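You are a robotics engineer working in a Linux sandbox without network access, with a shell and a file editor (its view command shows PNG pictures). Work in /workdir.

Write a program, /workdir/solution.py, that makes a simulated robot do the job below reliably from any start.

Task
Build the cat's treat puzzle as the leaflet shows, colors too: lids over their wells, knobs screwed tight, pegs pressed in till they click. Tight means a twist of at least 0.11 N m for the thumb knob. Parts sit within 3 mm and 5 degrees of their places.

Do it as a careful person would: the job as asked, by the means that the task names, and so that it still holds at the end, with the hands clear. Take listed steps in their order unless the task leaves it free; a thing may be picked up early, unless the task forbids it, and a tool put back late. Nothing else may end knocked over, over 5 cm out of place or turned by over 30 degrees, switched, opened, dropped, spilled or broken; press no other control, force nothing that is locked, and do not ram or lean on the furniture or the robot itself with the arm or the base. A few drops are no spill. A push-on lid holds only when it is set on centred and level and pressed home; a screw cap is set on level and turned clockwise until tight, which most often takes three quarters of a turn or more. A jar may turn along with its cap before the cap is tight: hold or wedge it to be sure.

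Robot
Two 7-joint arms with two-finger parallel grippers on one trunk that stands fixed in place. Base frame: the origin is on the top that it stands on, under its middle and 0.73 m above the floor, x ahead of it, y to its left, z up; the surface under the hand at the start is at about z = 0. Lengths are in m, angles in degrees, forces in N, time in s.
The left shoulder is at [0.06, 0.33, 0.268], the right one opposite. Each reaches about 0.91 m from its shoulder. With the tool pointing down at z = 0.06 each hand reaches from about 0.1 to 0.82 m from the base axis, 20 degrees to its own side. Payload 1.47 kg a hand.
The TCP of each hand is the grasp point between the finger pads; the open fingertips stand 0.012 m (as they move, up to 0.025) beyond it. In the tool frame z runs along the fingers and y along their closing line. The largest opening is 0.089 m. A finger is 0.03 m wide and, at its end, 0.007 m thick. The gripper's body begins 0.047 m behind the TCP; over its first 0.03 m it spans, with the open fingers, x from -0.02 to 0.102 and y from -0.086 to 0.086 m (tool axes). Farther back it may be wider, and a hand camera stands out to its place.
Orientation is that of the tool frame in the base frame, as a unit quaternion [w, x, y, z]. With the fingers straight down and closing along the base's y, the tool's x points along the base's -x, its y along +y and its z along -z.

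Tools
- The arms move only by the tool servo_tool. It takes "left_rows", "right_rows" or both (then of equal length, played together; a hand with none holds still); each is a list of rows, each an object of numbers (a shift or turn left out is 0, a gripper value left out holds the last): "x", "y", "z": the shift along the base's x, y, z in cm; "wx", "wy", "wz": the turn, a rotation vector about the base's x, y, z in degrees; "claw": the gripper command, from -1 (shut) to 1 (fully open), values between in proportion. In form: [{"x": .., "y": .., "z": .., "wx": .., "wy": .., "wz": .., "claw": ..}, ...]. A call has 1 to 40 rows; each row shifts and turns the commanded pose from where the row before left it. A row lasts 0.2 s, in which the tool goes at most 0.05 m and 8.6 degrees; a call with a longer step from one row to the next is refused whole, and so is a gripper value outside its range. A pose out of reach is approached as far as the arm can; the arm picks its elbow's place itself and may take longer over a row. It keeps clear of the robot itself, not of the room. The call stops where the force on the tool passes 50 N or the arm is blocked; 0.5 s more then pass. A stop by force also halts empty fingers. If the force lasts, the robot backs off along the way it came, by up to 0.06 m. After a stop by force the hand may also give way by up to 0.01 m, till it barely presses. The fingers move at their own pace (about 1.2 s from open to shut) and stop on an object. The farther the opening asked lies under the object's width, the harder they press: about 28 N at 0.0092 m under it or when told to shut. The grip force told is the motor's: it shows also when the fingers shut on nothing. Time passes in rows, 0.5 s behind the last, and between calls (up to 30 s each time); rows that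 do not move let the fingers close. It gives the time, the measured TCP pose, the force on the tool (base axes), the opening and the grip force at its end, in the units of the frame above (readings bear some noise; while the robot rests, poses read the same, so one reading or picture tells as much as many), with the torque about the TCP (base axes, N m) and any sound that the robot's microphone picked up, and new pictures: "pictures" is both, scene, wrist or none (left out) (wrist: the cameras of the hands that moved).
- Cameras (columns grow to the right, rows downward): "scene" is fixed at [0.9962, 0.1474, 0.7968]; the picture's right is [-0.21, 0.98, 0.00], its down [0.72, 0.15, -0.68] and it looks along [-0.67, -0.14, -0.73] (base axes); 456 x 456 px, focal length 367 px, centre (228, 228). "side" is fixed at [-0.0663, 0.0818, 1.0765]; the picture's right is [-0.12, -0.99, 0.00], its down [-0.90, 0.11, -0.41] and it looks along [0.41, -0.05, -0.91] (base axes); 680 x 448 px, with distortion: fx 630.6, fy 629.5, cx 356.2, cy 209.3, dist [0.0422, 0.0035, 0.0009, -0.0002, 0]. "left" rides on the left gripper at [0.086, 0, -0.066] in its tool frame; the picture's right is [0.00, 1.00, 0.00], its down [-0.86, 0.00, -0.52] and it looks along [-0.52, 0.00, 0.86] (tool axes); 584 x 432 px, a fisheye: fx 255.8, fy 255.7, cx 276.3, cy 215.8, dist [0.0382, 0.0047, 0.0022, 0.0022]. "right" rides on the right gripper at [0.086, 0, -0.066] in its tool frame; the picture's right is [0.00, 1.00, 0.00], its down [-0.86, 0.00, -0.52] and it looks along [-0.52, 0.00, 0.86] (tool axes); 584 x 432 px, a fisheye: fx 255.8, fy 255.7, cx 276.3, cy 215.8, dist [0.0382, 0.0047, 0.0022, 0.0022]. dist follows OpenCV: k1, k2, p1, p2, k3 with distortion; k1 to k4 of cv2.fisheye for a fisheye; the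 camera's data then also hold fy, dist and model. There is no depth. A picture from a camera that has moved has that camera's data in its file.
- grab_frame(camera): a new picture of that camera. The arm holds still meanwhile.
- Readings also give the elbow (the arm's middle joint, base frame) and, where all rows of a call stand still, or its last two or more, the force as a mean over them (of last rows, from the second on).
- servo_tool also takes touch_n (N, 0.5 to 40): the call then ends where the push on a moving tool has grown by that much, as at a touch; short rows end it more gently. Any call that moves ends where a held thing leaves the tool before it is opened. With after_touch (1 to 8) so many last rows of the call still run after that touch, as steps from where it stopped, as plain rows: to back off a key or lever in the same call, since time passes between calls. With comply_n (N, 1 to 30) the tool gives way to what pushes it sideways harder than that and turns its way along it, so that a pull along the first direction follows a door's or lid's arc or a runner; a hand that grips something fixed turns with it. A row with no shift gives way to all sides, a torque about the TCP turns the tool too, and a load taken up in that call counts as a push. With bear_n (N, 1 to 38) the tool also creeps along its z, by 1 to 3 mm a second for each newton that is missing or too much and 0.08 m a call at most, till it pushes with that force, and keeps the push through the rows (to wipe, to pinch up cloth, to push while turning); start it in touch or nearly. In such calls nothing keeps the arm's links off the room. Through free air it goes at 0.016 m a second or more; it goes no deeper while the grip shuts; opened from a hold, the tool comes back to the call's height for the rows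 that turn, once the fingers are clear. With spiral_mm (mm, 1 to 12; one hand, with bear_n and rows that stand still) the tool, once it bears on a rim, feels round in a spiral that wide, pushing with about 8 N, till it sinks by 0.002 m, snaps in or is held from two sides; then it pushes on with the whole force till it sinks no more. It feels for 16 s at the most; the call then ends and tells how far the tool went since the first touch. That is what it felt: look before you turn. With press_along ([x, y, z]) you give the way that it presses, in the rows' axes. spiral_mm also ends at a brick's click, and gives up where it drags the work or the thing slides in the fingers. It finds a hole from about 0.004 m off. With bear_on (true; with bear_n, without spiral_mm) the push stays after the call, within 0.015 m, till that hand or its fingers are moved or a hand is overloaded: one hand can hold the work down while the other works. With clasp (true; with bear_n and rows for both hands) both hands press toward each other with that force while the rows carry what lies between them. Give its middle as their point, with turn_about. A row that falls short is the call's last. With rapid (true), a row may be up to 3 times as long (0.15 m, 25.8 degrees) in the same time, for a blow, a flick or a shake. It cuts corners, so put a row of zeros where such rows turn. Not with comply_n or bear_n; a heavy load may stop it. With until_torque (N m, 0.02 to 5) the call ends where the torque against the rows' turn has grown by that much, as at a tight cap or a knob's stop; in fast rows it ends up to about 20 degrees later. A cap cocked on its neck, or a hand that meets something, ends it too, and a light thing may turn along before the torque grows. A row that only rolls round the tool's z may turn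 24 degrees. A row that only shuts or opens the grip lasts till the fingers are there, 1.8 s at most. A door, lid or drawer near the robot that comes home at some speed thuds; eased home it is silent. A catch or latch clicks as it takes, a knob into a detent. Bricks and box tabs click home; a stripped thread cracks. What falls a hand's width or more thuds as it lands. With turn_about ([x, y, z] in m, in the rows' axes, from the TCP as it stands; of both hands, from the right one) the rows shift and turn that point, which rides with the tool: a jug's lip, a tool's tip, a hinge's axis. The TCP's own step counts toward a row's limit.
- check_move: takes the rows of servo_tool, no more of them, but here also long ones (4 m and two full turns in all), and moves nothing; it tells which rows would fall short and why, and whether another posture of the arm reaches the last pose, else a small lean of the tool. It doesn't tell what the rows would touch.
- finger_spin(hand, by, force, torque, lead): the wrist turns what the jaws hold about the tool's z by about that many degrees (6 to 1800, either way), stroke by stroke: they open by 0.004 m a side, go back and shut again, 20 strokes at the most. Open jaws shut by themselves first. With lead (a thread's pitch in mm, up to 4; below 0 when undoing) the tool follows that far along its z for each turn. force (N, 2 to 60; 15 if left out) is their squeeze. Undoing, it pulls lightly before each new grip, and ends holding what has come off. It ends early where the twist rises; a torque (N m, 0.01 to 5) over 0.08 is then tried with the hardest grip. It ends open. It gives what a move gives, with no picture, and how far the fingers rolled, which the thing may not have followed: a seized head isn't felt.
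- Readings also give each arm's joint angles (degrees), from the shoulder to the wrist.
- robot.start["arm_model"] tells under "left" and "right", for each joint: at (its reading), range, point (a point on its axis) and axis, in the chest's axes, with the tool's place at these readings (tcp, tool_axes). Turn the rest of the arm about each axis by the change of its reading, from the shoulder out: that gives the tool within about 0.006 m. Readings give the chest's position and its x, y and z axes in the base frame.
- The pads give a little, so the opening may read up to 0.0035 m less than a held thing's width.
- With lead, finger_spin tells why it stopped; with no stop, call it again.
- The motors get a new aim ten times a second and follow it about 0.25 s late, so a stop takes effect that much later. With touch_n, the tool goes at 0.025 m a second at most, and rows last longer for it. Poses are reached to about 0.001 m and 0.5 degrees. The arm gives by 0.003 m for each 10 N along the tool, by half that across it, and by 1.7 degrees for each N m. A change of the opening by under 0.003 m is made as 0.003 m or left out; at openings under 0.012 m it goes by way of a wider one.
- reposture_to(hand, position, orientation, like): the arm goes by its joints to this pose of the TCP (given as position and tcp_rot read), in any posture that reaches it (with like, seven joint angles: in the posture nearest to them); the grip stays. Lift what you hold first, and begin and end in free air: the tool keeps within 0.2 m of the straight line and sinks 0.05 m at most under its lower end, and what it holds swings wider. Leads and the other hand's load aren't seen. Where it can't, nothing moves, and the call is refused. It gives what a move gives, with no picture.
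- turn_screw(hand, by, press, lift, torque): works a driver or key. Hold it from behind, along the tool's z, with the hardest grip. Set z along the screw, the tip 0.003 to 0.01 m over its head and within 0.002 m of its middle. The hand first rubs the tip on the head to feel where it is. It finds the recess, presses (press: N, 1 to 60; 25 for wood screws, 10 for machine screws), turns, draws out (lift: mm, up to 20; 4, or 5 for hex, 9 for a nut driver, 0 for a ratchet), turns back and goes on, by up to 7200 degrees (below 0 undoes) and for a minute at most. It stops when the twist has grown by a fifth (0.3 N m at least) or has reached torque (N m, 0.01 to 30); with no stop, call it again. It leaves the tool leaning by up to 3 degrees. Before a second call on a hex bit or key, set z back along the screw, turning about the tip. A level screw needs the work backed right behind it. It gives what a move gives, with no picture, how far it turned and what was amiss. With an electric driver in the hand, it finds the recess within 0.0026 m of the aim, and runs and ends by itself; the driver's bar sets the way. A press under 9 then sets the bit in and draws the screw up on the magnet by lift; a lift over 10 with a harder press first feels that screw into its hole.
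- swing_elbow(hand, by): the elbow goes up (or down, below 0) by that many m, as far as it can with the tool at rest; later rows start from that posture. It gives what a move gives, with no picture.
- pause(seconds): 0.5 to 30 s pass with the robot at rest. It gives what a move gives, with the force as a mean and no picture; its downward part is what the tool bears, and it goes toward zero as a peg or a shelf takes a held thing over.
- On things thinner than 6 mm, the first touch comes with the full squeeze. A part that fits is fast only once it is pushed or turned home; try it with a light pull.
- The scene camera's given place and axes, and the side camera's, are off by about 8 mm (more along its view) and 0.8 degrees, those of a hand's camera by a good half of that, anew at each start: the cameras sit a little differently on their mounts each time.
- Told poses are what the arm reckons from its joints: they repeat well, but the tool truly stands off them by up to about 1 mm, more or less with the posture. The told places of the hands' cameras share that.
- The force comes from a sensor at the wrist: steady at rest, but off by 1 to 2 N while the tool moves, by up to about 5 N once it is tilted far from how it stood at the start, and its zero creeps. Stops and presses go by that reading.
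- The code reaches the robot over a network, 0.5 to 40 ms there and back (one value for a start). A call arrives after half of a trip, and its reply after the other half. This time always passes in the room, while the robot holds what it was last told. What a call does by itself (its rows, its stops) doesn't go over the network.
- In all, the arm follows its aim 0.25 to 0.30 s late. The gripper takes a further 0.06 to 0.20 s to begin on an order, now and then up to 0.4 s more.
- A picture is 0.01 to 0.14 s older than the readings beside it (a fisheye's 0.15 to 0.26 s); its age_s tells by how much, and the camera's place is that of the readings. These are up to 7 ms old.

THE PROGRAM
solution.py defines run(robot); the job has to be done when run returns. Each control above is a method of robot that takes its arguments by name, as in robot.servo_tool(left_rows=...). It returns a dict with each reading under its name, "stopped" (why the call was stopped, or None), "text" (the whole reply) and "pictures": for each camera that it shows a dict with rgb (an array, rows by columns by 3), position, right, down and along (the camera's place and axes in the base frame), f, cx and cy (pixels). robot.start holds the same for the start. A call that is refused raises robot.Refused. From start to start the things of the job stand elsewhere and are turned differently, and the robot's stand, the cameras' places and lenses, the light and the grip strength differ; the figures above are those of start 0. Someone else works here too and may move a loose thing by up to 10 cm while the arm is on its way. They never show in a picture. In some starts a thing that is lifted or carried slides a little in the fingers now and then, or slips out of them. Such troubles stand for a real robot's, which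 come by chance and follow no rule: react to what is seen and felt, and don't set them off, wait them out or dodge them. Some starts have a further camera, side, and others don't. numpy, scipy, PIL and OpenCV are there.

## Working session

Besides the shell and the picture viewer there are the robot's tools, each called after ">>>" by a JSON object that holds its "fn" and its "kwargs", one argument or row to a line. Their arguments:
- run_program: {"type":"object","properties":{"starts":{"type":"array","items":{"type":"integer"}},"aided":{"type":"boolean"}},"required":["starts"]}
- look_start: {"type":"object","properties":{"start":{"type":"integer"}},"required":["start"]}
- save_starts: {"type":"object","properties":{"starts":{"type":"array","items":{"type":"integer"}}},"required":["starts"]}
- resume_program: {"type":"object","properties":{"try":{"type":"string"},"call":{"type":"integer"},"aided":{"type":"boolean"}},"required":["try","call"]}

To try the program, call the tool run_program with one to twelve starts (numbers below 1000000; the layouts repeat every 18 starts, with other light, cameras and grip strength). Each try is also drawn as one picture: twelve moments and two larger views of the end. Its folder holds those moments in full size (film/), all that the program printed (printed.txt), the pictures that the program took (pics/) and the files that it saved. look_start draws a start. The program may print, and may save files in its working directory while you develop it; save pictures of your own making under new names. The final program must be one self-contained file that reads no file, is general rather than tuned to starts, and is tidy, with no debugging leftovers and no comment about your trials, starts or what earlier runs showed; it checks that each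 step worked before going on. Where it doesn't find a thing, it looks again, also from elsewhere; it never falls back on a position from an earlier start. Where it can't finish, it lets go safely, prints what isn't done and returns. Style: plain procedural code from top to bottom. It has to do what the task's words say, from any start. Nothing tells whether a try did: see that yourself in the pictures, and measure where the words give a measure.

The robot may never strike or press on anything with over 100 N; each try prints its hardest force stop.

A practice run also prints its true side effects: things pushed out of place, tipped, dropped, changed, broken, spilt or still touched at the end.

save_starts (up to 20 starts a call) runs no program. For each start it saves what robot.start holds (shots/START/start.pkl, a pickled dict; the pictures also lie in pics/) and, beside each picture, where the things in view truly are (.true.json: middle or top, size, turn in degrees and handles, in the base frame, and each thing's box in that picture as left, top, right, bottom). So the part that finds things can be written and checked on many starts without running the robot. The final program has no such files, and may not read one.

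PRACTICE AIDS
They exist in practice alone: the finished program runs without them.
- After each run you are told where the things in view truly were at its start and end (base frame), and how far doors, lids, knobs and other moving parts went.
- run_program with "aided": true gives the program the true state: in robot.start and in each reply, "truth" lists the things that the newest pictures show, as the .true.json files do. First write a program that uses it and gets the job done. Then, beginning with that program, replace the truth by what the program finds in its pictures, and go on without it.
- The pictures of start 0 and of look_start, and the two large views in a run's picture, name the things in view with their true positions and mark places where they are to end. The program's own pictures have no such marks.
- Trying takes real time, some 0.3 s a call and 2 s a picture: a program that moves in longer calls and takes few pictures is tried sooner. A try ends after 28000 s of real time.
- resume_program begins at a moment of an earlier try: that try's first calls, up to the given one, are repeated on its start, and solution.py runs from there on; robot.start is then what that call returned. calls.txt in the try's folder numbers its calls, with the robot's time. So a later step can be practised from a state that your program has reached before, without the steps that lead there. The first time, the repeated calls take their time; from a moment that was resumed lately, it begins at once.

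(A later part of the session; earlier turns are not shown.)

```bash
cd /workdir/w; cat src/40_parts.py src/45_find.py
```

```text
# ---------------------------------------------------------------- seeing the parts

def mat_pixels(view):
    """Pixels that show the mat, but for the few on parts that lie there."""
    grid = box_points((*(0.015 - MAT_HALF), 0.001), (*(MAT_HALF - 0.015), 0.001), 0.01)
    points = placed(state["board"], grid)
    points = points[np.linalg.norm(points - view["pose"][0], axis=1) < 0.4]
    pixels = pixels_of(view, points[in_sight(view, points, ground()[2:] + racks() + leaflet_solids())])
    return pixels[sampled(open_pixels(view), pixels) > 0.9]


def tints_of(view):
    """For each colour, how surely each pixel shows it (0 to 255). The blue mat sets the white balance."""
    if "tints" not in view:
        smooth = cv2.GaussianBlur(view["rgb"].astype(np.float32), (0, 0), 0.8) + 3
        r, b, light = np.log(smooth[..., 0] / smooth[..., 1]), np.log(smooth[..., 2] / smooth[..., 1]), smooth.mean(2)
        mat = mat_pixels(view)
        if len(mat) > 300:
            state["balance"][view["hand"]] = (np.median(sampled(r, mat)) + 0.2, np.median(sampled(b, mat)) - 0.165,
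                                              np.percentile(sampled(light, mat), 75))
        red_cast, blue_cast, level = state["balance"][view["hand"]]
        r, b, light = r - red_cast, b - blue_cast, light / level
        rules = {"teal": (np.interp(light, (0.8, 1.4), (-0.45, -0.13)) - r, 0.04 - 0.2 * r - abs(b), 0.16 - abs(b)),
                 "green": (-0.14 - r, -0.23 - b),
                 "orange": (r - 0.40, -0.30 - b, r + 0.32 * b - 0.2, light - 0.3),
                 "red": (r - 0.42, b + 0.22, 0.42 - b),
                 "yellow": (-0.33 - r - b, r + 0.16, 0.02 - 0.32 * b - r, -0.28 - b),
                 "blue": (b - 0.25, -0.04 - r, b + 0.6 * r - 0.11),
                 "purple": (b - 0.2, r - 0.02, b - 0.7 * r),
                 "white": (0.1 - abs(r), 0.1 - abs(b), (light - 0.42) / 3),
                 "brown": (r - 0.1, 0.02 - b, 0.56 - r, 1.5 * (r + 0.6 * b - 0.07), (0.95 - light) / 3),
                 "wood": (r - 0.04, -0.1 - b, 0.38 - r, b + 0.65)}
        view["tints"] = {name: np.clip(128 + 2040 * np.minimum.reduce(rule), 0, 255).astype(np.uint8)
                         for name, rule in rules.items()}
        view["glare"] = np.clip(10 * (smooth.max(2) - 235), 0, 204).astype(np.uint8)
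        view["soft"] = cv2.GaussianBlur(view["rgb"].astype(np.float32), (0, 0), 0.6)
    return view["tints"]


def crosses(body, origin, points):
    """Whether the line of sight from the origin to each point passes through the body."""
    (position, rotation), half, is_round = body
    half = half - 0.0008
    start, ray = (origin - position) @ rotation, (points - origin) @ rotation + 1e-12
    first, second = (-half - start) / ray, (half - start) / ray
    enter, leave = np.minimum(first, second).max(1), np.maximum(first, second).min(1)
    if is_round:
        square = (ray[:, :2] ** 2).sum(1)
        middle = -(ray[:, :2] @ start[:2]) / square
        spread = np.sqrt(np.maximum(middle ** 2 - (start[:2] @ start[:2] - half[0] ** 2) / square, 0))
        enter, leave = np.maximum(enter, middle - spread), np.minimum(leave, middle + spread)
    return np.maximum(enter, 0) < np.minimum(leave, 1)


def screens_for(view, part):
    """What can stand between the camera and the part, which may be another guess at a known one."""
    origin, middle = view["pose"][0], middle_of(part)
    unsure = [other for other in state["parts"]
              if other.get("doubted") or other["kind"] == part["kind"] and apart(other, part) < 0.017]
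    bodies = ground()[1:] + obstacles(*unsure)
    for hand, (tool, opening) in view["hands"].items():
        boxes = hand_solids(tool, opening + 0.002)[:11 if hand == view["hand"] else None]
        bodies += [(pose, half + 0.001, False) for pose, half, _ in boxes]
    sight = np.linspace(origin, middle, 16)
    return [body for body in bodies if distance_to(body, sight).min() < 0.07]


def in_sight(view, points, screens):
    pixels = pixels_of(view, points)
    seen = (np.linalg.norm(pixels - [view["cx"], view["cy"]], axis=1) < 1.1 * view["f"])
    seen &= ((pixels > 3) & (pixels < np.array(view["rgb"].shape[1::-1]) - 4)).all(1)
    for body in screens:
        seen &= ~crosses(body, view["pose"][0], points)
    return seen


def contour_of(view, part, screens):
    """The part's visible outlines and hole rims, as (colour, is a hole, points, outward normals)."""
    kind, pose = KINDS[part["kind"]], part["pose"]
    loops = [(colour, False, points) for colour, points in kind["pieces"]]
    above = (view["pose"][0] - middle_of(part)) @ pose[1][:, 2]
    loops += [(None, True, ring(radius) + centre) for centre, radius in kind["holes"]
              if above * np.sign(centre[2] - kind["middle"][2]) > 0.03]
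    screens = screens + solids_of(part)
    contour = []
    for colour, is_hole, points in loops:
        pixels = pixels_of(view, placed(pose, points))
        hull = cv2.convexHull(pixels.astype(np.float32), returnPoints=False)[:, 0]
        hull = np.r_[hull, hull[0]]
        length = np.r_[0, np.cumsum(np.linalg.norm(np.diff(pixels[hull], axis=0), axis=1))]
        stops = np.linspace(0, length[-1], int(np.clip(length[-1] / 3, 10, 90)), endpoint=False)
        here, ahead = (np.stack([np.interp(stops + s, length, points[hull, k]) for k in range(3)], -1)
                       for s in (0.1, 0.3))
        normals = unit(pixels_of(view, placed(pose, ahead)) - pixels_of(view, placed(pose, here)))[:, ::-1] * [1, -1]
        seen = in_sight(view, placed(pose, here), screens)
        contour.append((colour or part["colour"], is_hole, here[seen], normals[seen] * (-1 if is_hole else 1)))
    return [loop for loop in contour if len(loop[2])]


def edge_profiles(view, part, screens, offsets):
    """The contour's points, pixels and normals, and along each normal the slope and its trust as the part's edge."""
    tints, wider, found = tints_of(view), np.arange(offsets[0] - 2.5, offsets[-1] + 2.6, 0.5), []
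    for colour, is_hole, points, normals in contour_of(view, part, screens):
        pixels = pixels_of(view, placed(part["pose"], points))
        lines = pixels[:, None] + wider[:, None] * normals[:, None]
        shades = sampled(view["soft"], lines)
        tint = np.maximum(sampled(tints[colour], lines), sampled(view["glare"], lines) * (colour in GLOSSY)) / 255
        change = (shades[:, 2:] - shades[:, :-2])[:, 4:-4]
        slope = np.maximum(-change.sum(2), 0) / 1.7 if is_hole else np.linalg.norm(change, axis=2)
        contrast = np.tanh(slope / (3 + 0.1 * shades[:, 5:-5].mean(2)))
        inside, outside = np.maximum(tint[:, :-10], tint[:, 2:-8]), np.minimum(tint[:, 8:-2], tint[:, 10:])
        trust = contrast * (0.25 + 0.75 * inside) * (1 if is_hole else 1 - 0.6 * outside)
        found.append((points, pixels, normals, slope, trust))
    return [np.concatenate(column) for column in zip(*found)]


def common_shift(normals, trust, offsets):
    """How far along each normal the edge lies for that shift of the whole contour which suits most."""
    steps = np.arange(offsets[1], offsets[-1])
    shifts = np.stack(np.meshgrid(steps, steps), -1).reshape(-1, 2)
    shifts = shifts[np.linalg.norm(shifts, axis=1) <= offsets[-2]]
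    broad = cv2.GaussianBlur(trust.astype(np.float32), (13, 1), 2.0)
    columns = np.round(2 * (shifts @ normals.T - offsets[0])).astype(int)
    support = broad[np.arange(len(normals)), columns].sum(1) * (1 - 0.1 * (shifts ** 2).sum(1) / offsets[-1] ** 2)
    return normals @ shifts[support.argmax()]


def contour_edges(view, part, screens, reach):
    """For each contour point the best edge along its normal: (points, edge pixels, normals, trust)."""
    offsets = np.arange(-reach - 0.5, reach + 0.6, 0.5)
    profiles = edge_profiles(view, part, screens, offsets)
    if not profiles:
        return np.zeros((0, 3)), np.zeros((0, 2)), np.zeros((0, 2)), np.zeros(0)
    points, pixels, normals, slope, trust = profiles
    trust = trust * (slope >= np.roll(slope, 1, 1)) * (slope >= np.roll(slope, -1, 1))
    trust[:, [0, -1]] = 0
    expected = common_shift(normals, trust, offsets)[:, None] if reach > 3 else 0
    best = (trust * np.exp(-0.5 * ((offsets - expected) / 3) ** 2))[:, 1:-1].argmax(1) + 1
    rows = np.arange(len(best))
    before, peak, after = (slope[rows, best + k] for k in (-1, 0, 1))
    fine = np.clip(0.5 * (before - after) / np.minimum(before - 2 * peak + after, -1e-9), -1, 1)
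    return points, pixels + (offsets[best] + 0.5 * fine)[:, None] * normals, normals, trust[rows, best]


def middle_of(part):
    return placed(part["pose"], KINDS[part["kind"]]["middle"])


def apart(first, second):
    return np.linalg.norm(middle_of(first) - middle_of(second))


def fitted(part, views, reaches=(8, 5, 3, 2), slack=(0.02, 0.02, 0.02, 30, 30, 30), axes=(UPRIGHT, UPRIGHT)):
    """The part moved till its contour lies on the pictures' edges, with the share that does as its score.

    slack tells how far its middle may be off and it may be turned, along the first and about the second axes.
    The evidence, unlike the score, grows with each detail that is expected and found.
    """
    middle = KINDS[part["kind"]]["middle"]
    start = (middle_of(part), part["pose"][1])
    stiffness = 1.5 / np.r_[slack[:3], np.radians(slack[3:])]
    screens = [screens_for(view, part) for view in views]

    def pose_for(change):
        return chained(nudged(start, np.r_[axes[0] @ change[:3], axes[1] @ change[3:]]), (-middle, np.eye(3)))

    def misses(change):
        return np.concatenate([rim_errors(view, pose_for(change), found[:3]) for view, found in zip(views, edges)])

    change = np.zeros(6)
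    for reach in reaches:
        edges = [contour_edges(view, dict(part, pose=pose_for(change)), bodies, reach)
                 for view, bodies in zip(views, screens)]
        trust = np.concatenate([found[3] for found in edges])
        for _ in range(4):
            errors = misses(change)
            slopes = np.stack([(misses(change + step) - errors) / 1e-5 for step in 1e-5 * np.eye(6)], 1)
            weights = trust ** 2 / (1 + (errors / (0.25 * reach)) ** 2)
            change = change - np.linalg.solve(slopes.T @ (weights[:, None] * slopes) + np.diag(stiffness ** 2),
                                              slopes.T @ (weights * errors) + stiffness ** 2 * change)
    agree = trust * np.exp(-0.5 * misses(change) ** 2)
    scores = [share.sum() / (len(share) + 10) for share in np.split(agree, np.cumsum([len(e[3]) for e in edges])[:-1])]
    return dict(part, pose=pose_for(change), score=float(agree.sum() / (len(agree) + 10)), scores=scores,
                evidence=float((agree - LEAST_SCORE).sum()))


def turned(part, rotation):
    """The part turned about the middle of its coloured body, in its own axes."""
    heart = KINDS[part["kind"]]["heart"]
    return dict(part, pose=chained(part["pose"], (heart - rotation @ heart, rotation)))


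def score_of(fit):
    return fit["score"]


def best_fit(part, views):
    """The best fit of the part and of those turns of it that look alike; a poor one may be of a part that leans."""
    turns = [UPRIGHT] + KINDS[part["kind"]]["alike"]
    if abs(part["pose"][1][2, 2]) < 0.7 and not part.get("ends_known"):
        turns += [rotation @ ON_HEAD for rotation in turns]
    fits = [fitted(turned(part, rotation), views, slack=(0.02, 0.02, 0.004, 10, 10, 30)) for rotation in turns]
    best = max(fits, key=lambda fit: fit["evidence"] + 2 * (fit is fits[0]))
    while len(views) > 1 and best["score"] < GOOD_SCORE:
        tilts = [np.zeros(3), *25 * np.eye(3), *-25 * np.eye(3)]
        leaning = max((fitted(turned(best, turn(tilt)), views) for tilt in tilts), key=score_of)
        if leaning["score"] < best["score"] + 0.04:
            break
        best = leaning
    return best


def levelled(kind, rotation):
    """The nearest rotation at which such a part stands or lies level."""
    axis = rotation[:, 2]
    if abs(axis[2]) < 0.7 and KINDS[kind]["solids"][0][2]:
        return turn_onto(axis, axis * [1, 1, 0]) @ rotation
    axis = rotation[:, np.abs(rotation[2]).argmax()]
    return turn_onto(axis, axis * UP) @ rotation


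def resting(kind, rotation, spot):
    """The pose of a part that is turned so and rests with its middle over a spot on the floor."""
    shape = KINDS[kind]
    return spot - rotation @ shape["middle"] * [1, 1, 0] - UP * (shape["outline"] @ rotation.T)[:, 2].min(), rotation


def fitted_across(part, view, axes, slack=(0.003, 0.003, 0.3, 0.3, 0.3)):
    """The part fitted to one picture, which tells its place across the line of sight but not its distance.

    The line of sight lies near the plane of the first and third of the axes. slack tells how far the part
    may be off across it, in and out of that plane, and turned about each axis.
    """
    sight = unit(middle_of(part) - view["pose"][0])
    across = unit(np.cross(axes[:, 1], sight))
    return fitted(part, [view], (8, 4, 3, 2), (*slack[:2], 0.00005, *slack[2:]),
                  (np.array([across, np.cross(sight, across), sight]).T, axes))


def share_seen(view, part):
    points = placed(part["pose"], KINDS[part["kind"]]["outline"])
    return in_sight(view, points, screens_for(view, part)).mean()


# ---------------------------------------------------------------- finding the parts

def floor_under(point):
    """The height of the table, the mat or the base under the point."""
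    tops = [(body[0][0][2] + body[1][2], body) for body in ground()]
    return max(top for top, body in tops if distance_to(body, np.array([[*point[:2], top - 0.001]]))[0] < 0)


def leans_at(point):
    """The tilts that a part may have here: none, or outward over an edge of the mat nearby."""
    local = placed(inverse(state["board"]), point)[:2]
    leans = [np.eye(3)]
    for k in np.flatnonzero(np.abs(np.abs(local) - MAT_HALF) < 0.03):
        leans.append(turn(15 * np.sign(local[k]) * np.cross(UP, state["board"][1][:, k])))
    return leans


def paint_body(mask, view, part, value=1):
    for _, points in KINDS[part["kind"]]["body"]:
        paint_hull(mask, view, placed(part["pose"], points), value)


def overlap(view, part, mask, usable):
    """How well the part's coloured body covers a mask, where the picture is usable."""
    drawn = np.zeros(mask.shape, np.uint8)
    paint_body(drawn, view, part)
    x, y, width, height = cv2.boundingRect(drawn)
    window = np.s_[max(y - 5, 0):y + height + 5, max(x - 5, 0):x + width + 5]
    drawn, mask = (drawn[window] > 0) & usable[window], mask[window] > 0
    return (drawn & mask).sum() / ((drawn | mask).sum() + 20)


def guesses_at(view, pixel, kind, colour, rest, yaws):
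    """The ways in which such a part could rest with the middle of its coloured body at this pixel."""
    shape = KINDS[kind]
    height = (rest @ shape["heart"])[2] - (shape["outline"] @ rest.T)[:, 2].min()
    spot = points_at_height(view, pixel, state["board"][0][2] + height)
    for k, lean in enumerate(leans_at(spot)):
        floor = state["board"][0][2] - 0.002 if k else floor_under(spot)
        for yaw in yaws:
            rotation = lean @ turn(0, 0, yaw) @ rest
            position = points_at_height(view, pixel, floor + height) - rotation @ shape["heart"]
            yield {"kind": kind, "colour": colour, "pose": (position, rotation)}


def varied(guesses, count):
    """The first few guesses whose orientations differ clearly."""
    chosen = []
    for guess in guesses:
        if len(chosen) < count and all(turn_apart(guess["pose"], other["pose"]) > 14 for other in chosen):
            chosen.append(guess)
    return chosen


def in_work_area(point):
    x, y, _ = placed(inverse(state["board"]), point)
    return -MAT_HALF[0] - 0.09 < x < MAT_HALF[0] + 0.19 and -MAT_HALF[1] - 0.2 < y < MAT_HALF[1] + 0.09


def merit(part):
    return part["score"] + 0.3 * part["cover"]


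def candidates_in(view, kind, colour, fallen):
    """Unknown parts of this kind and colour that the picture shows; fallen ones may lie in any way."""
    shape, usable = KINDS[kind], open_pixels(view)
    mask = (np.any([tints_of(view)[tint or colour] > 128 for tint, _ in shape["body"]], 0) & usable).astype(np.uint8)
    mask = cv2.morphologyEx(cv2.morphologyEx(mask, cv2.MORPH_OPEN, np.ones((2, 2))), cv2.MORPH_CLOSE, np.ones((3, 3)))
    for part in state["parts"]:
        if not part.get("doubted"):
            paint_body(mask, view, part, 0)
    mask = cv2.morphologyEx(mask, cv2.MORPH_OPEN, np.ones((3, 3)))
    _, labels, stats, centres = cv2.connectedComponentsWithStats(mask)
    standing = leaflet_solids() + uprights()
    found = []
    for k in 1 + np.argsort(-stats[1:, cv2.CC_STAT_AREA])[:25]:
        spot = points_at_height(view, centres[k], state["board"][0][2] + shape["height"] / 3)
        distance = np.linalg.norm(spot - view["pose"][0])
        size = stats[k, cv2.CC_STAT_AREA] * (distance / view["f"]) ** 2 / shape["area"]
        if not (0.15 < size < 4 and distance < 0.5 and in_work_area(spot) and in_sight(view, spot[None], standing)[0]):
            continue
        blob = np.argwhere(labels == k)[:, ::-1].astype(float)
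        spread = np.linalg.svd(blob - centres[k], full_matrices=False)
        lengthwise = spread[2][0] * spread[1][0] / np.sqrt(len(blob))
        seeds = [centres[k]] + ([centres[k] + lengthwise, centres[k] - lengthwise] if size > 1.3 else [])
        fits = []
        for rest in shape["rests"][:None if fallen else 1]:
            guesses = [guess for seed in seeds for guess in guesses_at(view, seed, kind, colour, *rest)]
            for guess in guesses:
                guess["cover"] = overlap(view, guess, mask, usable)
            guesses = sorted((guess for guess in guesses if guess["cover"] > 0.2), key=lambda guess: -guess["cover"])
            fits += [fitted(guess, [view], (8, 4, 2), (0.02, 0.02, 0.002, 4, 4, 30))
                     for guess in varied(guesses, 12 if kind == "drum" else 6)]
        for fit in fits:
            fit["cover"] = overlap(view, fit, mask, usable)
        found += sorted(fits, key=merit)[-1:]
    return [part for part in found if part["cover"] > 0.3 and part["score"] > 0.2]


def loose_parts(kind, colour):
    return [part for part in state["parts"] if (part["kind"], part["colour"]) == (kind, colour) and "seat" not in part]


def forget(part):
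    state["parts"] = [other for other in state["parts"] if other is not part]


def missing(kind, colour):
    sure = [part for part in state["parts"] if (part["kind"], part["colour"]) == (kind, colour)
            and not part.get("doubted")]
    return KINDS[kind]["colours"].count(colour) - len(sure)


def convincing(fit):
    return fit["score"] > LEAST_SCORE and min(sorted(fit["scores"])[-2:]) > 0.7 * LEAST_SCORE


def take_stock(views, fallen=False):
    """Looks for all missing parts in the pictures, and enters those that fit in two of them or more."""
    for kind, colour in dict.fromkeys((kind, colour) for kind in KINDS for colour in KINDS[kind]["colours"]):
        if missing(kind, colour) <= 0:
            continue
        doubted = [part for part in loose_parts(kind, colour) if part.get("doubted")]
        guesses = sorted((part for view in views for part in candidates_in(view, kind, colour, fallen)),
                         key=merit, reverse=True)
        seen, fits = [], []
        for part in [dict(part, cover=0.3) for part in doubted] + guesses:
            if len(seen) < 8 and sum(apart(part, other) < 0.015 for other in seen) < 2 + len(doubted):
                seen.append(part)
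                showing = sorted((view for view in views if share_seen(view, part) > 0.5),
                                 key=lambda view: np.linalg.norm(view["pose"][0] - middle_of(part)))
                fits += [best_fit(part, showing[:3])] if len(showing) > 1 else []
        for fit in sorted(fits, key=merit, reverse=True):
            taken = any(distance_to(body, middle_of(fit)[None])[0] < 0.002
                        for part in state["parts"] if not part.get("doubted") for body in solids_of(part))
            if missing(kind, colour) > 0 and convincing(fit) and not taken:
                doubted.sort(key=lambda part: apart(part, fit))
                if doubted:
                    forget(doubted.pop(0))
                state["parts"].append({key: fit[key] for key in ("kind", "colour", "pose", "score")})


def doubt(part):
    """Marks a part that is not where it was seen last."""
    part["doubted"] = True
    state["lost at"] = middle_of(part)


def notice(view, but):
    """Checks the other loose parts near the camera against a new picture, and doubts those that have gone."""
    for part in state["parts"]:
        if "seat" in part or part is but or part.get("doubted") or part["score"] < GOOD_SCORE:
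            continue
        if np.linalg.norm(middle_of(part) - view["pose"][0]) < 0.3 and share_seen(view, part) > 0.7:
            if fitted(part, [view], (4, 2), (0.002, 0.002, 0.001, 3, 3, 5))["score"] < 0.6 * LEAST_SCORE:
                doubt(part)


def look_at(hand, target, distance, **options):
    """A picture of the target from a handy viewpoint, or None."""
    for farther, pitches in ((0.0, options.pop("pitches", (-20, 0, 15))), (0.06, (-35, -10, 25)), (0.14, (-35, 0, 25))):
        for pose in viewpoints(hand, target, distance + farther, pitches=pitches, **options)[:3]:
            if travel(hand, pose):
                return shoot(hand)
    return None


def tour(hand):
    """Pictures of the hand's end of the board."""
    spots = [(-0.12, 0.22), (-0.06, 0.40), (0.13, 0.38), (0.10, 0.20)]
    views = [look_at(hand, placed(state["board"], (x, SIDE[hand] * y, 0)), 0.27, pitches=(-25,)) for x, y in spots]
    return [view for view in views if view is not None]


def survey():
    """Calibrates both cameras and finds the board and the parts; tells whether that worked."""
    views = []
    for hand in HANDS:
        park(OTHER[hand])
        calibration = calibrate(hand)
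        if calibration is None:
            return False
        state["base"], pictures = calibration
        state["board"] = shifted(state["base"], -UP * BASE_THICKNESS)
        if hand == "right" and not find_board(hand):
            return False
        views += pictures[::2] + tour(hand)
    take_stock(views)
    state["surveyed"] = True
    return True
```

```bash
cd /workdir/w; cat src/30_scene.py; cat src/05_kinds.py
```

```text
# ---------------------------------------------------------------- keeping clear of things

def solid(pose, centre, half, is_round=False):
    """A box, or a cylinder about z, with its middle at a point of the given frame."""
    return (placed(pose, np.array(centre, float)), pose[1]), np.array(half, float), is_round


def distance_to(body, points):
    (position, rotation), half, is_round = body
    local = (points - position) @ rotation
    if is_round:
        over = np.c_[np.hypot(local[:, 0], local[:, 1]) - half[0], np.abs(local[:, 2]) - half[2]]
    else:
        over = np.abs(local) - half
    return np.linalg.norm(np.maximum(over, 0), axis=1) + np.minimum(over.max(1), 0)


def ground():
    """What parts may lie on: the table, the mat and the base."""
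    return [solid(state["board"], (0, 0, -MAT_THICKNESS - 0.1), (3, 3, 0.1)),
            solid(state["board"], (0, 0, -0.05), (*MAT_HALF, 0.05)),
            solid(state["base"], (0, 0, -0.05), (*BASE[0], 0.05))]


def leaflet_pose():
    return chained(state["board"], (LEAFLET_FOOT, turn(0, LEAFLET_LEAN, 0)))


def leaflet_solids(niche=0.0):
    """The leaflet and the space that it overhangs, less a niche at both sides."""
    return [solid(leaflet_pose(), (0.006, 0, 0.153), (0.006, LEAFLET_HALF, 0.155)),
            solid(leaflet_pose(), (0.05, 0, 0.153), (0.05, LEAFLET_HALF - niche, 0.155)),
            solid(state["board"], (0.35, 0, 0.07), (0.05, LEAFLET_HALF - niche, 0.09))]


def uprights():
    """The studs, the camera pole and the arms' own columns."""
    room = (np.zeros(3), np.eye(3))
    bodies = [solid(state["base"], (*xy, 0), (0.005, 0.005, STUD_HEIGHT), True) for xy in STUDS]
    bodies.append(solid(room, (0, 0, 0.4), (0.06, 0.06, 0.4), True))
    for x, y, z in state["shoulder"].values():
        bodies += [solid(room, (x, y, 0), (0.065, 0.065, 0.02), True), solid(room, (x, y, 0), (0.048, 0.048, z), True),
                   solid(room, (x, y, z), (0.08, 0.08, 0.08), True)]
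    return bodies


def racks():
    return [solid(state["board"], top - [0, 0, 0.02], (*half, 0.02))
            for top, half in ((RACK_TOP, RACK[0]), (STAND_TOP, STAND_HALF))]


def solids_of(part):
    return [solid(part["pose"], *body) for body in KINDS[part["kind"]]["solids"]]


def obstacles(*ignored, niche=0.0):
    """What stands on the ground: the fixed things, and all parts that are not in a hand but for the ignored ones."""
    skipped = [*ignored, *state["held"].values()]
    parts = [part for part in state["parts"] if not any(part is other for other in skipped)]
    return (racks() + leaflet_solids(niche) + uprights() + [solid(state["board"], *box) for box in GEAR]
            + [body for part in parts for body in solids_of(part)])


def hand_solids(tool, opening):
    return [solid(tool, (low + high) / 2, np.abs(high - low) / 2) for low, high in hand_boxes(opening)]


def surroundings(hand, *ignored):
    """All that a hand has to keep clear of; till the parts are found, also wherever they might be."""
    other = OTHER[hand]
    bodies = ground() + obstacles(*ignored) + hand_solids(tool_pose(other), opening_of(other))
    if other in state["held"]:
        bodies += solids_of(state["held"][other])
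    if not state["surveyed"]:
        bodies.append(solid(state["board"], (0, 0, 0), (1, 1, TALLEST_LOOSE)))
    return bodies


@functools.lru_cache(maxsize=64)
def hand_points(opening):
    boxes = hand_boxes(opening)
    return np.vstack([box_points(low, high, 0.006 if k < 4 else 0.014 if k < 14 else 0.03)
                      for k, (low, high) in enumerate(boxes)])


def clearance(points, bodies, enough=0.05):
    """The least distance between the points and the bodies, up to what is enough."""
    low, high = points.min(0) - enough, points.max(0) + enough
    least = enough
    for body in bodies:
        extent = np.abs(body[0][1]) @ body[1]
        if (body[0][0] + extent > low).all() and (body[0][0] - extent < high).all():
            least = min(least, distance_to(body, points).min())
    return least


def moving_points(hand, opening=None):
    """The hand, as it is or opened this far, and what it holds, in the tool frame."""
    points = hand_points(opening_of(hand))
    if opening is not None:
        points = np.vstack([points, hand_points(opening)])
    part = state["held"].get(hand)
    if part is not None:
        points = np.vstack([points, placed(part["grip"], KINDS[part["kind"]]["outline"])])
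    return points


def along(poses, step=0.02, swing=10.0):
    """Closely spaced poses on the straight lines through the given ones."""
    for start, end in zip(poses, poses[1:]):
        shift, rotation = end[0] - start[0], turn_between(start[1], end[1])
        count = 1 + int(max(np.linalg.norm(shift) / step, np.linalg.norm(rotation) / swing))
        for share in np.arange(1, count + 1) / count:
            yield start[0] + share * shift, turn(share * rotation) @ start[1]


def route(hand, goal, opening):
    """The lowest clear way to the goal, up, over and down, if need be with the hand plumb: its room and its poses."""
    start, points, bodies = tool_pose(hand), moving_points(hand, opening), surroundings(hand)
    lowest = min(start[0][2], goal[0][2])
    best = (-np.inf, None)
    for plumb in (False, True):
        for height in np.arange(lowest, max(0.36, lowest + 0.01), 0.015):
            first, last = (shifted(pose, UP * max(0.0, height - pose[0][2])) for pose in (start, goal))
            if best[0] > 0.005 and min(posture_room(hand, first), posture_room(hand, last)) < 0:
                break
            over = ([first, plumbed(first), *winding(hand, plumbed(first), plumbed(last)), last] if plumb
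                    else [first, *winding(hand, first, last)])
            room = ROUTE_ROOM
            for pose in itertools.chain([first, last], along(over)):
                room = min(room, clearance(placed(pose, points), bodies, ROUTE_ROOM))
                if room <= best[0] + 0.001 * np.sign(best[0]):
                    break
            else:
                best = (room, over + [goal])
            if best[0] > ROUTE_ROOM - 0.001:
                break
        if best[0] > 0.005:
            break
    return best


def go(hand, goal, opening=None):
    """Follows the route to the goal, by touch if it is tight; tells why it stopped early, or None."""
    raise_elbow(hand)
    room, poses = route(hand, goal, opening)
    if room < clearance(placed(tool_pose(hand), moving_points(hand)), surroundings(hand), 0.0) - 0.003:
        return "no clear way"
    step, swing = (0.025, 7.0) if hand in state["held"] else (0.04, 8.0)
    care = {} if room > 0.002 else {"touch_n": 2 * TOUCH}
    return move(hand, *poses, step=step, swing=swing, opening=opening, **care)


def travel(hand, goal, opening=None):
    """Takes the hand to the goal, if need be from a fresh posture; tells whether it got there."""
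    if not go(hand, goal, opening) and not near(hand, goal):
        park(hand)
        go(hand, goal, opening)
    return near(hand, goal)


def posture_room(hand, pose):
    """How far the tightest joint stays from its end at this pose, in the usual posture."""
    joints = easy_joints(hand, pose)
    return -90.0 if joints is None else joint_room(hand, joints)


def effort(hand, pose):
    """How far the arm's joints have to turn to get to the pose."""
    joints = easy_joints(hand, pose)
    return np.inf if joints is None else float(np.abs(joints - reading(hand, "joint angles")).max())


def park(hand):
    """Takes the hand out of the other's way, to its own end of the board, with the arm in its usual posture."""
    goal = (state["shoulder"][hand] * [1, 1, 0] + [0.34, 0.10 * SIDE[hand], 0.30], pointing(180))
    if not near(hand, goal, 0.02, 10):
        go(hand, goal)
        raise_elbow(hand)
    if effort(hand, goal) > 70 and tool_pose(hand)[0][2] > 0.2:
        x, y, z, w = Rotation.from_matrix(goal[1]).as_quat()
        with contextlib.suppress(state["robot"].Refused):
            command("reposture_to", hand=hand, position=goal[0].tolist(), orientation=[w, x, y, z],
                    like=easy_joints(hand, goal).tolist())


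def hidden_from(position, target, bodies):
    sight = np.linspace(position, target + unit(position - target) * 0.015, 40)
    return clearance(sight, bodies, 0.01) < 0.003


def viewpoints(hand, target, distance, ignored=(), pitches=(-20, 0, 15), apart_from=None):
    """Clear poses from which the hand's camera sees the target, the handiest first."""
    points, bodies, screens = moving_points(hand), surroundings(hand), obstacles(*ignored)
    options = []
    for yaw, pitch in itertools.product(range(0, 360, 30), pitches):
        pose = looking_at(target, distance, yaw, pitch)
        camera = placed(pose, CAMERA_IN_TOOL)
        if clearance(placed(pose, points), bodies, 0.02) >= 0.02 and posture_room(hand, pose) > 8:
            cost = effort(hand, pose) + 300 * hidden_from(camera, np.asarray(target), screens)
            if apart_from is not None:
                parallax = angle_between(camera - target, placed(apart_from, CAMERA_IN_TOOL) - target)
                cost += 0.5 * turn_apart(pose, apart_from) + 12 * max(0.0, 35 - parallax)
            options.append((cost, pose))
    return [pose for _, pose in sorted(options, key=lambda option: option[0])]


# ---------------------------------------------------------------- finding the base and the board

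def find_base(views):
    """Sets the base's rough pose from the picture that shows it best; tells whether one does."""
    heights = [MAT_THICKNESS + BASE_THICKNESS]
    matches = [match_plate(view, BASE, (0.4, 0.0), 0.3, np.arange(0, 360, 4), heights) for view in views]
    pose, score = max(matches, key=lambda match: match[1])
    state["base"] = pose
    state["board"] = shifted(pose, -UP * BASE_THICKNESS)
    return score > 0.4


def calibrate(hand):
    """Looks at the base from several sides to find where the hand's camera really sits.

    Gives the base's pose as this arm reckons it and the pictures, or None.
    """
    sightings = []
    tours = [(0, -22, 0.26), (50, 18, 0.27), (100, -25, 0.22), (170, -12, 0.25), (110, 20, 0.28), (60, -10, 0.22),
             (20, 5, 0.28), (140, -15, 0.28)]
    for yaw, pitch, distance in tours:
        yaw = SIDE[hand] * yaw + heading(state["base"][1][:, 0])
        pose = looking_at(state["base"][0], distance, yaw, pitch)
        if posture_room(hand, pose) > 5 and travel(hand, pose):
            view = shoot(hand)
            sighting = sight_base(view)
            if sighting is not None:
                sightings.append((view, sighting[1]))
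        if len(sightings) >= 5:
            pose, error = fit_mount(hand, sightings)
            if error < 0.3:
                return pose, [mounted(view, state["mount"][hand]) for view, _ in sightings]
    return None


def find_board(hand):
    """Sets the board's pose from its peg rack; tells whether the rack was seen."""
    guess = placed(state["board"], RACK_TOP)
    yaw = heading(state["base"][1][:, 0])
    for distance in (0.26, 0.34):
        for pose in viewpoints(hand, guess, distance, pitches=(-20,))[:3]:
            if not travel(hand, pose):
                continue
            view = shoot(hand)
            rack, score = match_plate(view, RACK, guess, 0.12, yaw + np.arange(-30, 31, 2), [guess[2]])
            rack, (edges,) = fit_rims([view], rack, rims_of(RACK), [open_pixels(view)], (4, 3, 2),
                                      np.array([0, 0, 3e3, 1e5, 1e5, 0]))
            if score > 0.4 and len(edges[0]) > 100:
                state["board"] = chained((rack[0] * [1, 1, 0] + guess * UP, rack[1]), (-RACK_TOP, np.eye(3)))
                return True
    return False


def begin(robot):
    start = robot.start
    state.clear()
    state.update({"robot": robot, "reading": start, "parts": [], "held": {}, "surveyed": False,
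                  "lost at": None, "heard": "", "failed grasps": [],
                  "faults": (robot.Refused, ValueError, cv2.error),
                  "balance": {hand: (0.0, 0.0, 130.0) for hand in HANDS},
                  "mount": {hand: np.zeros(6) for hand in HANDS},
                  "chest": (np.array(start["chest position"]), np.array(start["chest axes"]).T)})
    state["shoulder"] = {hand: arm_at(hand, np.zeros(7))[1][0] for hand in HANDS}


# ---------------------------------------------------------------- the parts
# A part's frame has its origin under the part and z up as it is built in.
#   colours: one for each part of the kind        area: about what a camera sees of that colour
#   pieces:  convex, each with its colour (None: the part's own)
#   holes:   rims (middle, radius) round a dark inside
#   solids:  (middle, half sizes, round) for tests of clearance and sight
#   rests:   the ways it can lie, the usual one first, each with the yaws to try
#   turns:   the yaws that leave it the same      alike: turns of it that look nearly the same
#   holds:   grasps from above: (yaws, the point between the fingertips, width, cost)
#   waists:  where along it the fingers of a hand that passes it on may sit

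TENON = 0.012
LID_HOLE = 0.040
LID_FACE = np.vstack([ring(0.0209, 0.012, 48), ring(0.0129, 0.012, 48, (LID_HOLE, 0))])
FORK_FLOOR = 0.085
FORK_DEPTH = 0.015
AXLE_HEIGHT = 0.050
AXLE_RADIUS = 0.004
COLLAR_RADIUS = 0.008
GLOSSY = ("red", "yellow", "wood")
UPRIGHT, ON_SIDE, ON_HEAD = np.eye(3), turn(90, 0, 0), turn(180, 0, 0)
ALL_ROUND, HALF_ROUND = range(0, 360, 15), range(0, 180, 15)
LEANING = [(turn(50, 0, 0), ALL_ROUND), (turn(0, 50, 0), ALL_ROUND)]


def peg_kind(length, colour, waists):
    head = [(0.002 + 0.007 * np.cos(a), length - 0.007 + 0.007 * np.sin(a)) for a in np.radians([0, 22, 45, 68, 90])]
    return {"colours": [colour] * 2, "area": 0.018 * (length - TENON), "height": length, "width": 0.018,
            "pieces": [(None, lathe((0.009, TENON), *head)),
                       ("wood", lathe((0.005, 0), (0.006, 0.0015), (0.006, TENON)))],
            "holes": [],
            "solids": [((0, 0, (length + TENON) / 2 - 0.001), (0.009, 0.009, (length - TENON) / 2 - 0.001), True),
                       ((0, 0, length / 2), (0.006, 0.006, length / 2), True)],
            "rests": [(ON_SIDE, ALL_ROUND), (UPRIGHT, [0]), LEANING[0]], "turns": ALL_ROUND, "alike": [],
            "holds": [(ALL_ROUND, (0, 0, length - 0.020), 0.018, 0)], "waists": waists}


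KINDS = {
    "lid": {
        "colours": ["teal"] * 2, "area": 0.0024, "height": 0.012, "width": 0.042,
        "pieces": [(None, np.vstack([LID_FACE, LID_FACE * [1, 1, 0]])), (None, LID_FACE)],
        "holes": [((LID_HOLE, 0, 0.012), 0.0048)],
        "solids": [((share * LID_HOLE, 0, 0.006), (0.021 - share * 0.008,) * 2 + (0.006,), True)
                   for share in np.linspace(0, 1, 4)],
        "rests": [(UPRIGHT, ALL_ROUND), *LEANING], "turns": [0], "alike": [],
        "holds": [([0, 180], (0.004, 0, 0.002), 0.042, 0), ([0, 180], (-0.008, 0, 0.002), 0.042, 0.3),
                  ([90, 270], (0.016, 0, 0.002), 0.074, 0.2), ([20, 160, 200, 340], (-0.008, 0, 0.002), 0.042, 0.9)],
        "waists": []},
    "knob": {
        "colours": ["white"] * 2, "area": 0.0008, "height": 0.020, "width": 0.028,
        "pieces": [(None, lathe((0.014, 0), (0.014, 0.018), (0.0134, 0.020)))],
        "holes": [((0, 0, 0), 0.0044)],
        "solids": [((0, 0, 0.010), (0.014, 0.014, 0.010), True)],
        "rests": [(UPRIGHT, [0]), (ON_SIDE, ALL_ROUND)], "turns": ALL_ROUND, "alike": [ON_HEAD],
        "holds": [(ALL_ROUND, (0, 0, 0.005), 0.028, 0)], "waists": []},
    "cup": {
        "colours": ["red", "yellow", "blue"], "area": 0.0019, "height": 0.038, "width": 0.042,
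        "pieces": [(None, lathe((0.0209, 0), (0.0209, 0.036))), (None, lathe((0.0222, 0.0375), (0.0222, 0.0378)))],
        "holes": [((0, 0, 0.0378), 0.0171)],
        "solids": [((0, 0, 0.019), (0.021, 0.021, 0.019), True)],
        "rests": [(UPRIGHT, [0]), (ON_SIDE, ALL_ROUND)], "turns": ALL_ROUND, "alike": [ON_HEAD],
        "holds": [(ALL_ROUND, (0, 0, 0.023), 0.042, 0)], "waists": [0.004]},
    "short peg": peg_kind(0.050, "orange", [0.012, 0.008]),
    "tall peg": peg_kind(0.067, "green", [0.028, 0.020, 0.012]),
    "post": {
        "colours": ["brown"] * 2, "area": 0.0015, "height": 0.100, "width": 0.020,
        "pieces": [(None, box_points((-0.01, -0.01, 0), (0.01, 0.01, FORK_FLOOR), 1))]
        + [(None, box_points((-0.01, s * 0.0053, FORK_FLOOR), (0.01, s * 0.01, 0.100), 1)) for s in (1, -1)],
        "holes": [],
        "solids": [((0, 0, FORK_FLOOR / 2), (0.01, 0.01, FORK_FLOOR / 2), False)]
        + [((0, s * 0.0077, 0.0925), (0.01, 0.0023, 0.0075), False) for s in (1, -1)],
        "rests": [(UPRIGHT, HALF_ROUND), (ON_SIDE, ALL_ROUND), (turn(0, 90, 0), ALL_ROUND), *LEANING],
        "turns": [0, 180], "alike": [turn(0, 0, 90)],
        "holds": [([0, 90, 180, 270], (0, 0, 0.066), 0.020, 0)], "waists": [0.045, 0.030]},
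    "drum": {
        "colours": ["white"], "area": 0.0025, "height": 0.0705, "width": 0.042,
        "pieces": [(None, lathe((0.0208, 0.062), (0.0208, 0.0705))), ("purple", lathe((0.0198, 0), (0.0198, 0.062)))]
        + [("wood", rod(AXLE_RADIUS, s * 0.0286, s * 0.053, AXLE_HEIGHT)) for s in (1, -1)]
        + [("wood", rod(COLLAR_RADIUS, s * 0.020, s * 0.0286, AXLE_HEIGHT)) for s in (1, -1)],
        "holes": [((0, 0, 0.0705), 0.0054)],
        "solids": [((0, 0, 0.031), (0.020, 0.020, 0.031), True), ((0, 0, 0.0662), (0.021, 0.021, 0.0043), True),
                   ((0, 0, AXLE_HEIGHT), (0.053, 0.003, 0.003), False)],
        "rests": [(UPRIGHT, HALF_ROUND), (ON_SIDE, ALL_ROUND)], "turns": [0, 180],
        "alike": [turn(0, 0, yaw) for yaw in range(20, 180, 20)],
        "holds": [([0, 180], (0, 0, 0.046), 0.042, 0), ([20, 160, 200, 340], (0, 0, 0.046), 0.042, 0.2)],
        "waists": [0.022]},
}
for shape in KINDS.values():
    shape["outline"] = np.vstack([points[::1 + len(points) // 40] for _, points in shape["pieces"]])
    shape["body"] = [(colour, points) for colour, points in shape["pieces"] if colour != "wood"]
    shape["middle"] = middle_of_points(shape["outline"])
    shape["heart"] = middle_of_points(np.vstack([points for _, points in shape["body"]]))
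```

```bash
cd /workdir/w; cat dev_res.py dev_r8.py lib.py t78.py ed.py; grep -n "RACK\|STAND_\|LEAST_ROOM\|FLOOR_CREDIT" src/00_head.py
```

```text
def restore(robot,run,n):
    begin(robot) if 'arm_model' in robot.start else None
    d,st=pickle.load(open(f'/workdir/runs/{run}/view{n}.pkl','rb'))
    state.update(st);state['robot']=robot;state['reading']=robot.start
def show(r): L(' | '.join(l for l in r['text'].split('\n') if not any(k in l for k in('elbow','joint angles','chest'))), [k for k in r if not k.startswith(('left','right','chest'))])
def run(robot):
  try:
    state['robot']=robot;state['reading']=robot.start
    restore(robot,'013_start8',43)
    if 'arm_model' not in robot.start:
        robot.start['arm_model']=pickle.load(open('/workdir/shots/8/start.pkl','rb'))['arm_model']
    cup=[p for p in state['parts'] if p['colour']=='red'][0]
    cup['pose']=(np.array([0.26,0.2458,0.0091]),turn(0,0,35.8))
    ax=np.array([0.3415,0.0001,-0.9399]);x=np.array([-0.9073,0.261,-0.3296])
    cup.update(grip=(np.array([-10.3456,0,50.551])/1000,np.array([x,np.cross(ax,x),ax]).T),width=0.042);state['held']['left']=cup
    def play2(hand,rows,**o):
        for k in range(0,len(rows),2):
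            r=_command('servo_tool',**{hand+'_rows':rows[k:k+2]},pictures='scene',**o)
            d=[t for t in r['truth'] if 'drum' in t['name']]
            t=tool_pose(hand)
            L(t[0],round(heading(-t[1][:,0])),reading(hand,'contact_force'),[(q['centre'],q['tilt']) for q in d],round(clearance(placed(t,hand_points(opening_of(hand))),solids_of([p for p in state['parts'] if p['kind']=='drum'][0]),0.2),3),reading(hand,'joint angles'))
            if r['stopped']: return r['stopped']
    globals()['play']=play2
    put_down('left')
    look_at('left',middle_of(cup),0.169,ignored=[cup],apart_from=backed((np.array([0.3435,0.2512,0.0554]),pointing(5.8)),0.06))
  except Exception: print(traceback.format_exc())
import glob,os,pickle,json,time,types
_d=os.path.dirname(os.path.abspath(__file__))
exec(''.join(open(f).read() for f in sorted(glob.glob(_d+'/src/*.py'))))
from mont import mont
np.set_printoptions(precision=4,suppress=True,linewidth=200)
def fake(s):
    st=pickle.load(open(f'{_d}/../shots/{s}/start.pkl','rb'))
    state.update(robot=types.SimpleNamespace(start=st,Refused=KeyError),reading=st,mount={h:np.zeros(6) for h in HANDS},chest=(np.array(st['chest position']),np.array(st['chest axes']).T))
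    begin(state['robot'])
    return st
def truth(s):
    T={}
    for f in sorted(glob.glob(f'{_d}/../shots/{s}/pics/*.true.json')):
        for t in json.load(open(f))['things']: T[(t['name'],tuple(t['centre']))]=t
    return list(T.values())
def ortho(v,x0,x1,y0,y1,z,res,grid=None):
    X,Y=np.meshgrid(np.arange(x1,x0,-res),np.arange(y1,y0,-res),indexing='ij')
    uv=pixels_of(v,np.stack([X,Y,X*0+z],-1)).astype(np.float32)
    im=cv2.remap(v['rgb'],uv[...,0],uv[...,1],cv2.INTER_CUBIC)
    if grid:
        n=int(round(grid/res));im[::n,::4]=(255,0,0);im[::4,::n]=(255,0,0)
    return im
def old(d):
    h=d[1];q=Rotation.from_matrix(d[3][1]).as_quat()
    state['reading']={h+'_position':d[3][0],h+'_tcp_rot':[q[3],*q[:3]],h+'_width':d[4]}
    return as_view(h,d[2])
def draw(im,v,P,col=(0,255,0),sc=1,off=(0,0),line=False):
    uv=(pixels_of(v,P)-off+0.5)*sc-0.5
    if line: cv2.polylines(im,[np.round(uv*16).astype(np.int32)],True,col,1,cv2.LINE_AA,4)
    else:
        for u in uv: cv2.circle(im,tuple(int(a) for a in np.round(u*16)),12,col,-1,cv2.LINE_AA,4)
def tri(obs):
    A=np.zeros((3,3));b=np.zeros(3)
    for v,uv in obs:
        d=rays_of(v,np.array(uv,float));M=np.eye(3)-np.outer(d,d);A+=M;b+=M@v['pose'][0]
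    return np.linalg.solve(A,b)
def crop(v,P,half=55,sc=3):
    u=np.round(pixels_of(v,np.array(P))).astype(int);im=cv2.copyMakeBorder(v['rgb'],200,200,200,200,0)[u[1]+200-half:u[1]+200+half,u[0]+200-half:u[0]+200+half]
    return cv2.resize(im,None,fx=sc,fy=sc,interpolation=cv2.INTER_CUBIC),u-half
NAMES={'treat cup':'cup','swivel lid':'lid','forked post':'post','tipping drum':'drum','tall peg':'tall peg','short peg':'short peg','thumb knob':'knob'}
def true_pose(t):
    k=NAMES[t['name']];c=np.array(t['centre'])
    if 'peg' in k: R=turn(0,0,t['yaw'])@turn(t['tilt'],0,0)
    else: R=turn(0,0,t['yaw']+180*(k=='lid'))
    off=np.array([0.0165 if k=='lid' else 0,0,KINDS[k]['height']/2])
    return c-R@off,R

def outline(im,v,part,sc=1,off=(0,0),col=(0,255,0)):
    K=KINDS[part['kind']];p=part['pose']
    for c,P in K['pieces']:
        W=placed(p,P);h=cv2.convexHull(pixels_of(v,W).astype(np.float32),returnPoints=False)[:,0];W=W[h]
        W=np.vstack([np.linspace(a,b,5,endpoint=False) for a,b in zip(W,np.roll(W,-1,0))]);draw(im,v,W,col,sc,off,True)
    for c,r in K['holes']: draw(im,v,placed(p,ring(r)+c),(255,0,255),sc,off,True)
def shown(v,part,half=65,sc=2):
    im,off=crop(v,middle_of(part),half,sc);outline(im,v,part,sc,off);return im
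def versus(part,T):
    c=middle_of(part);t=min([t for t in T if NAMES.get(t['name'])==part['kind']],key=lambda t:np.linalg.norm(c-t['centre']))
    R=part['pose'][1]
    if 'peg' in part['kind']: dy=wrapped(heading(R[:,2])-t['yaw']-90,180);dt=abs(tilt_of(R[:,2])-90)-abs(t['tilt']-90)
    else: dy=0 if part['kind'] in('cup','knob') else wrapped(heading(R[:,0])-t['yaw']-180*(part['kind']=='lid'),360 if part['kind']=='lid' else 180);dt=tilt_of(R[:,2])-t['tilt']
    return f"{part['kind']:9s} {part['colour']:6s} at {np.array(t['centre'])} err {((c-t['centre'])*1000).round(1)} yaw {dy:.1f} tilt {dt:.1f} score {part.get('score',0):.2f} cover {part.get('cover',0):.2f}"
def load_survey(s):
    fake(s);V,st=pickle.load(open(f'{_d}/../runs/008_start{s}/survey.pkl','rb'));state.update(st);return V

def loadview(run,n,start=None):
    import re
    d,st=pickle.load(open(f'{_d}/../runs/{run}/view{n}.pkl','rb'))
    if 'robot' not in state: fake(int(re.search(r'start(\d+)',run).group(1))%18 if start is None else start)
    state.update(st);d['rgb']=cv2.imdecode(d['rgb'],1);return d
def tilt_of(a): return angle_between(a,UP)
def save(im,name='v.png'): cv2.imwrite(_d+'/'+name,im[...,::-1])
def asat(v):
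    state['reading']=dict(state['reading'])
    for h in HANDS:
        q=Rotation.from_matrix(v['hands'][h][0][1]).as_quat()
        state['reading'].update({h+'_position':v['hands'][h][0][0],h+'_tcp_rot':[q[3],*q[:3]],h+'_width':v['hands'][h][1]})
import __main__
class Refused(Exception): pass
__main__.Refused=Refused
def fixtures(): return racks()+leaflet_solids()+uprights()+[solid(state['board'],*b) for b in GEAR]
from sets import *
import sys
v=loadview(sys.argv[1],int(sys.argv[2]));asat(v)
im=np.full((700,1200,3),255,np.uint8)
def px(p): l=placed(inverse(state['board']),p);return (int(600-l[1]*1100),int(380-l[0]*1100))
for b in ground()[1:]+fixtures():
    P=placed(b[0],box_points(-b[1],b[1],1));cv2.polylines(im,[cv2.convexHull(np.array([px(p) for p in P]))],True,(0,0,0))
for p in state['parts']:
    for c,P in KINDS[p['kind']]['pieces']: cv2.polylines(im,[cv2.convexHull(np.array([px(q) for q in placed(p['pose'],P)]))],True,(0,150,0) if 'seat' in p else (255,0,0))
    if 'seat' not in p: cv2.putText(im,p['kind'],px(middle_of(p)),0,0.4,(0,0,255));print(p['kind'],middle_of(p),round(tilt_of(p['pose'][1][:,2])))
save(im)
import re
def sub(f,a,b,c=1):
    s=open('src/'+f).read();assert a in s,(f,a);open('src/'+f,'w').write(s.replace(a,b) if c==0 else s.replace(a,b,c))
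def redef(f,name,new):
    s=open('src/'+f).read();m=re.search(r'^def '+name+r'\(.*?\n(?=\n\n|\Z)',s,re.S|re.M);assert m,(f,name)
    s=s[:m.start()]+(new.strip('\n')+'\n'+s[m.end():] if new else s[m.end()+2:])
    open('src/'+f,'w').write(s)
49:RACK = (np.array([0.020, 0.0925]), [((0.0, y), 0.0066, "round") for y in (-0.0675, -0.0225, 0.0225, 0.0675)])
50:RACK_TOP = np.array([0.115, -0.2825, 0.017])
51:STAND_HALF = np.array([0.020, 0.065])
52:STAND_TOP = np.array([0.115, 0.265, 0.017])
65:LEAST_ROOM = 0.0015
68:FLOOR_CREDIT = 0.004
69:STAND_OFF = 0.06
```

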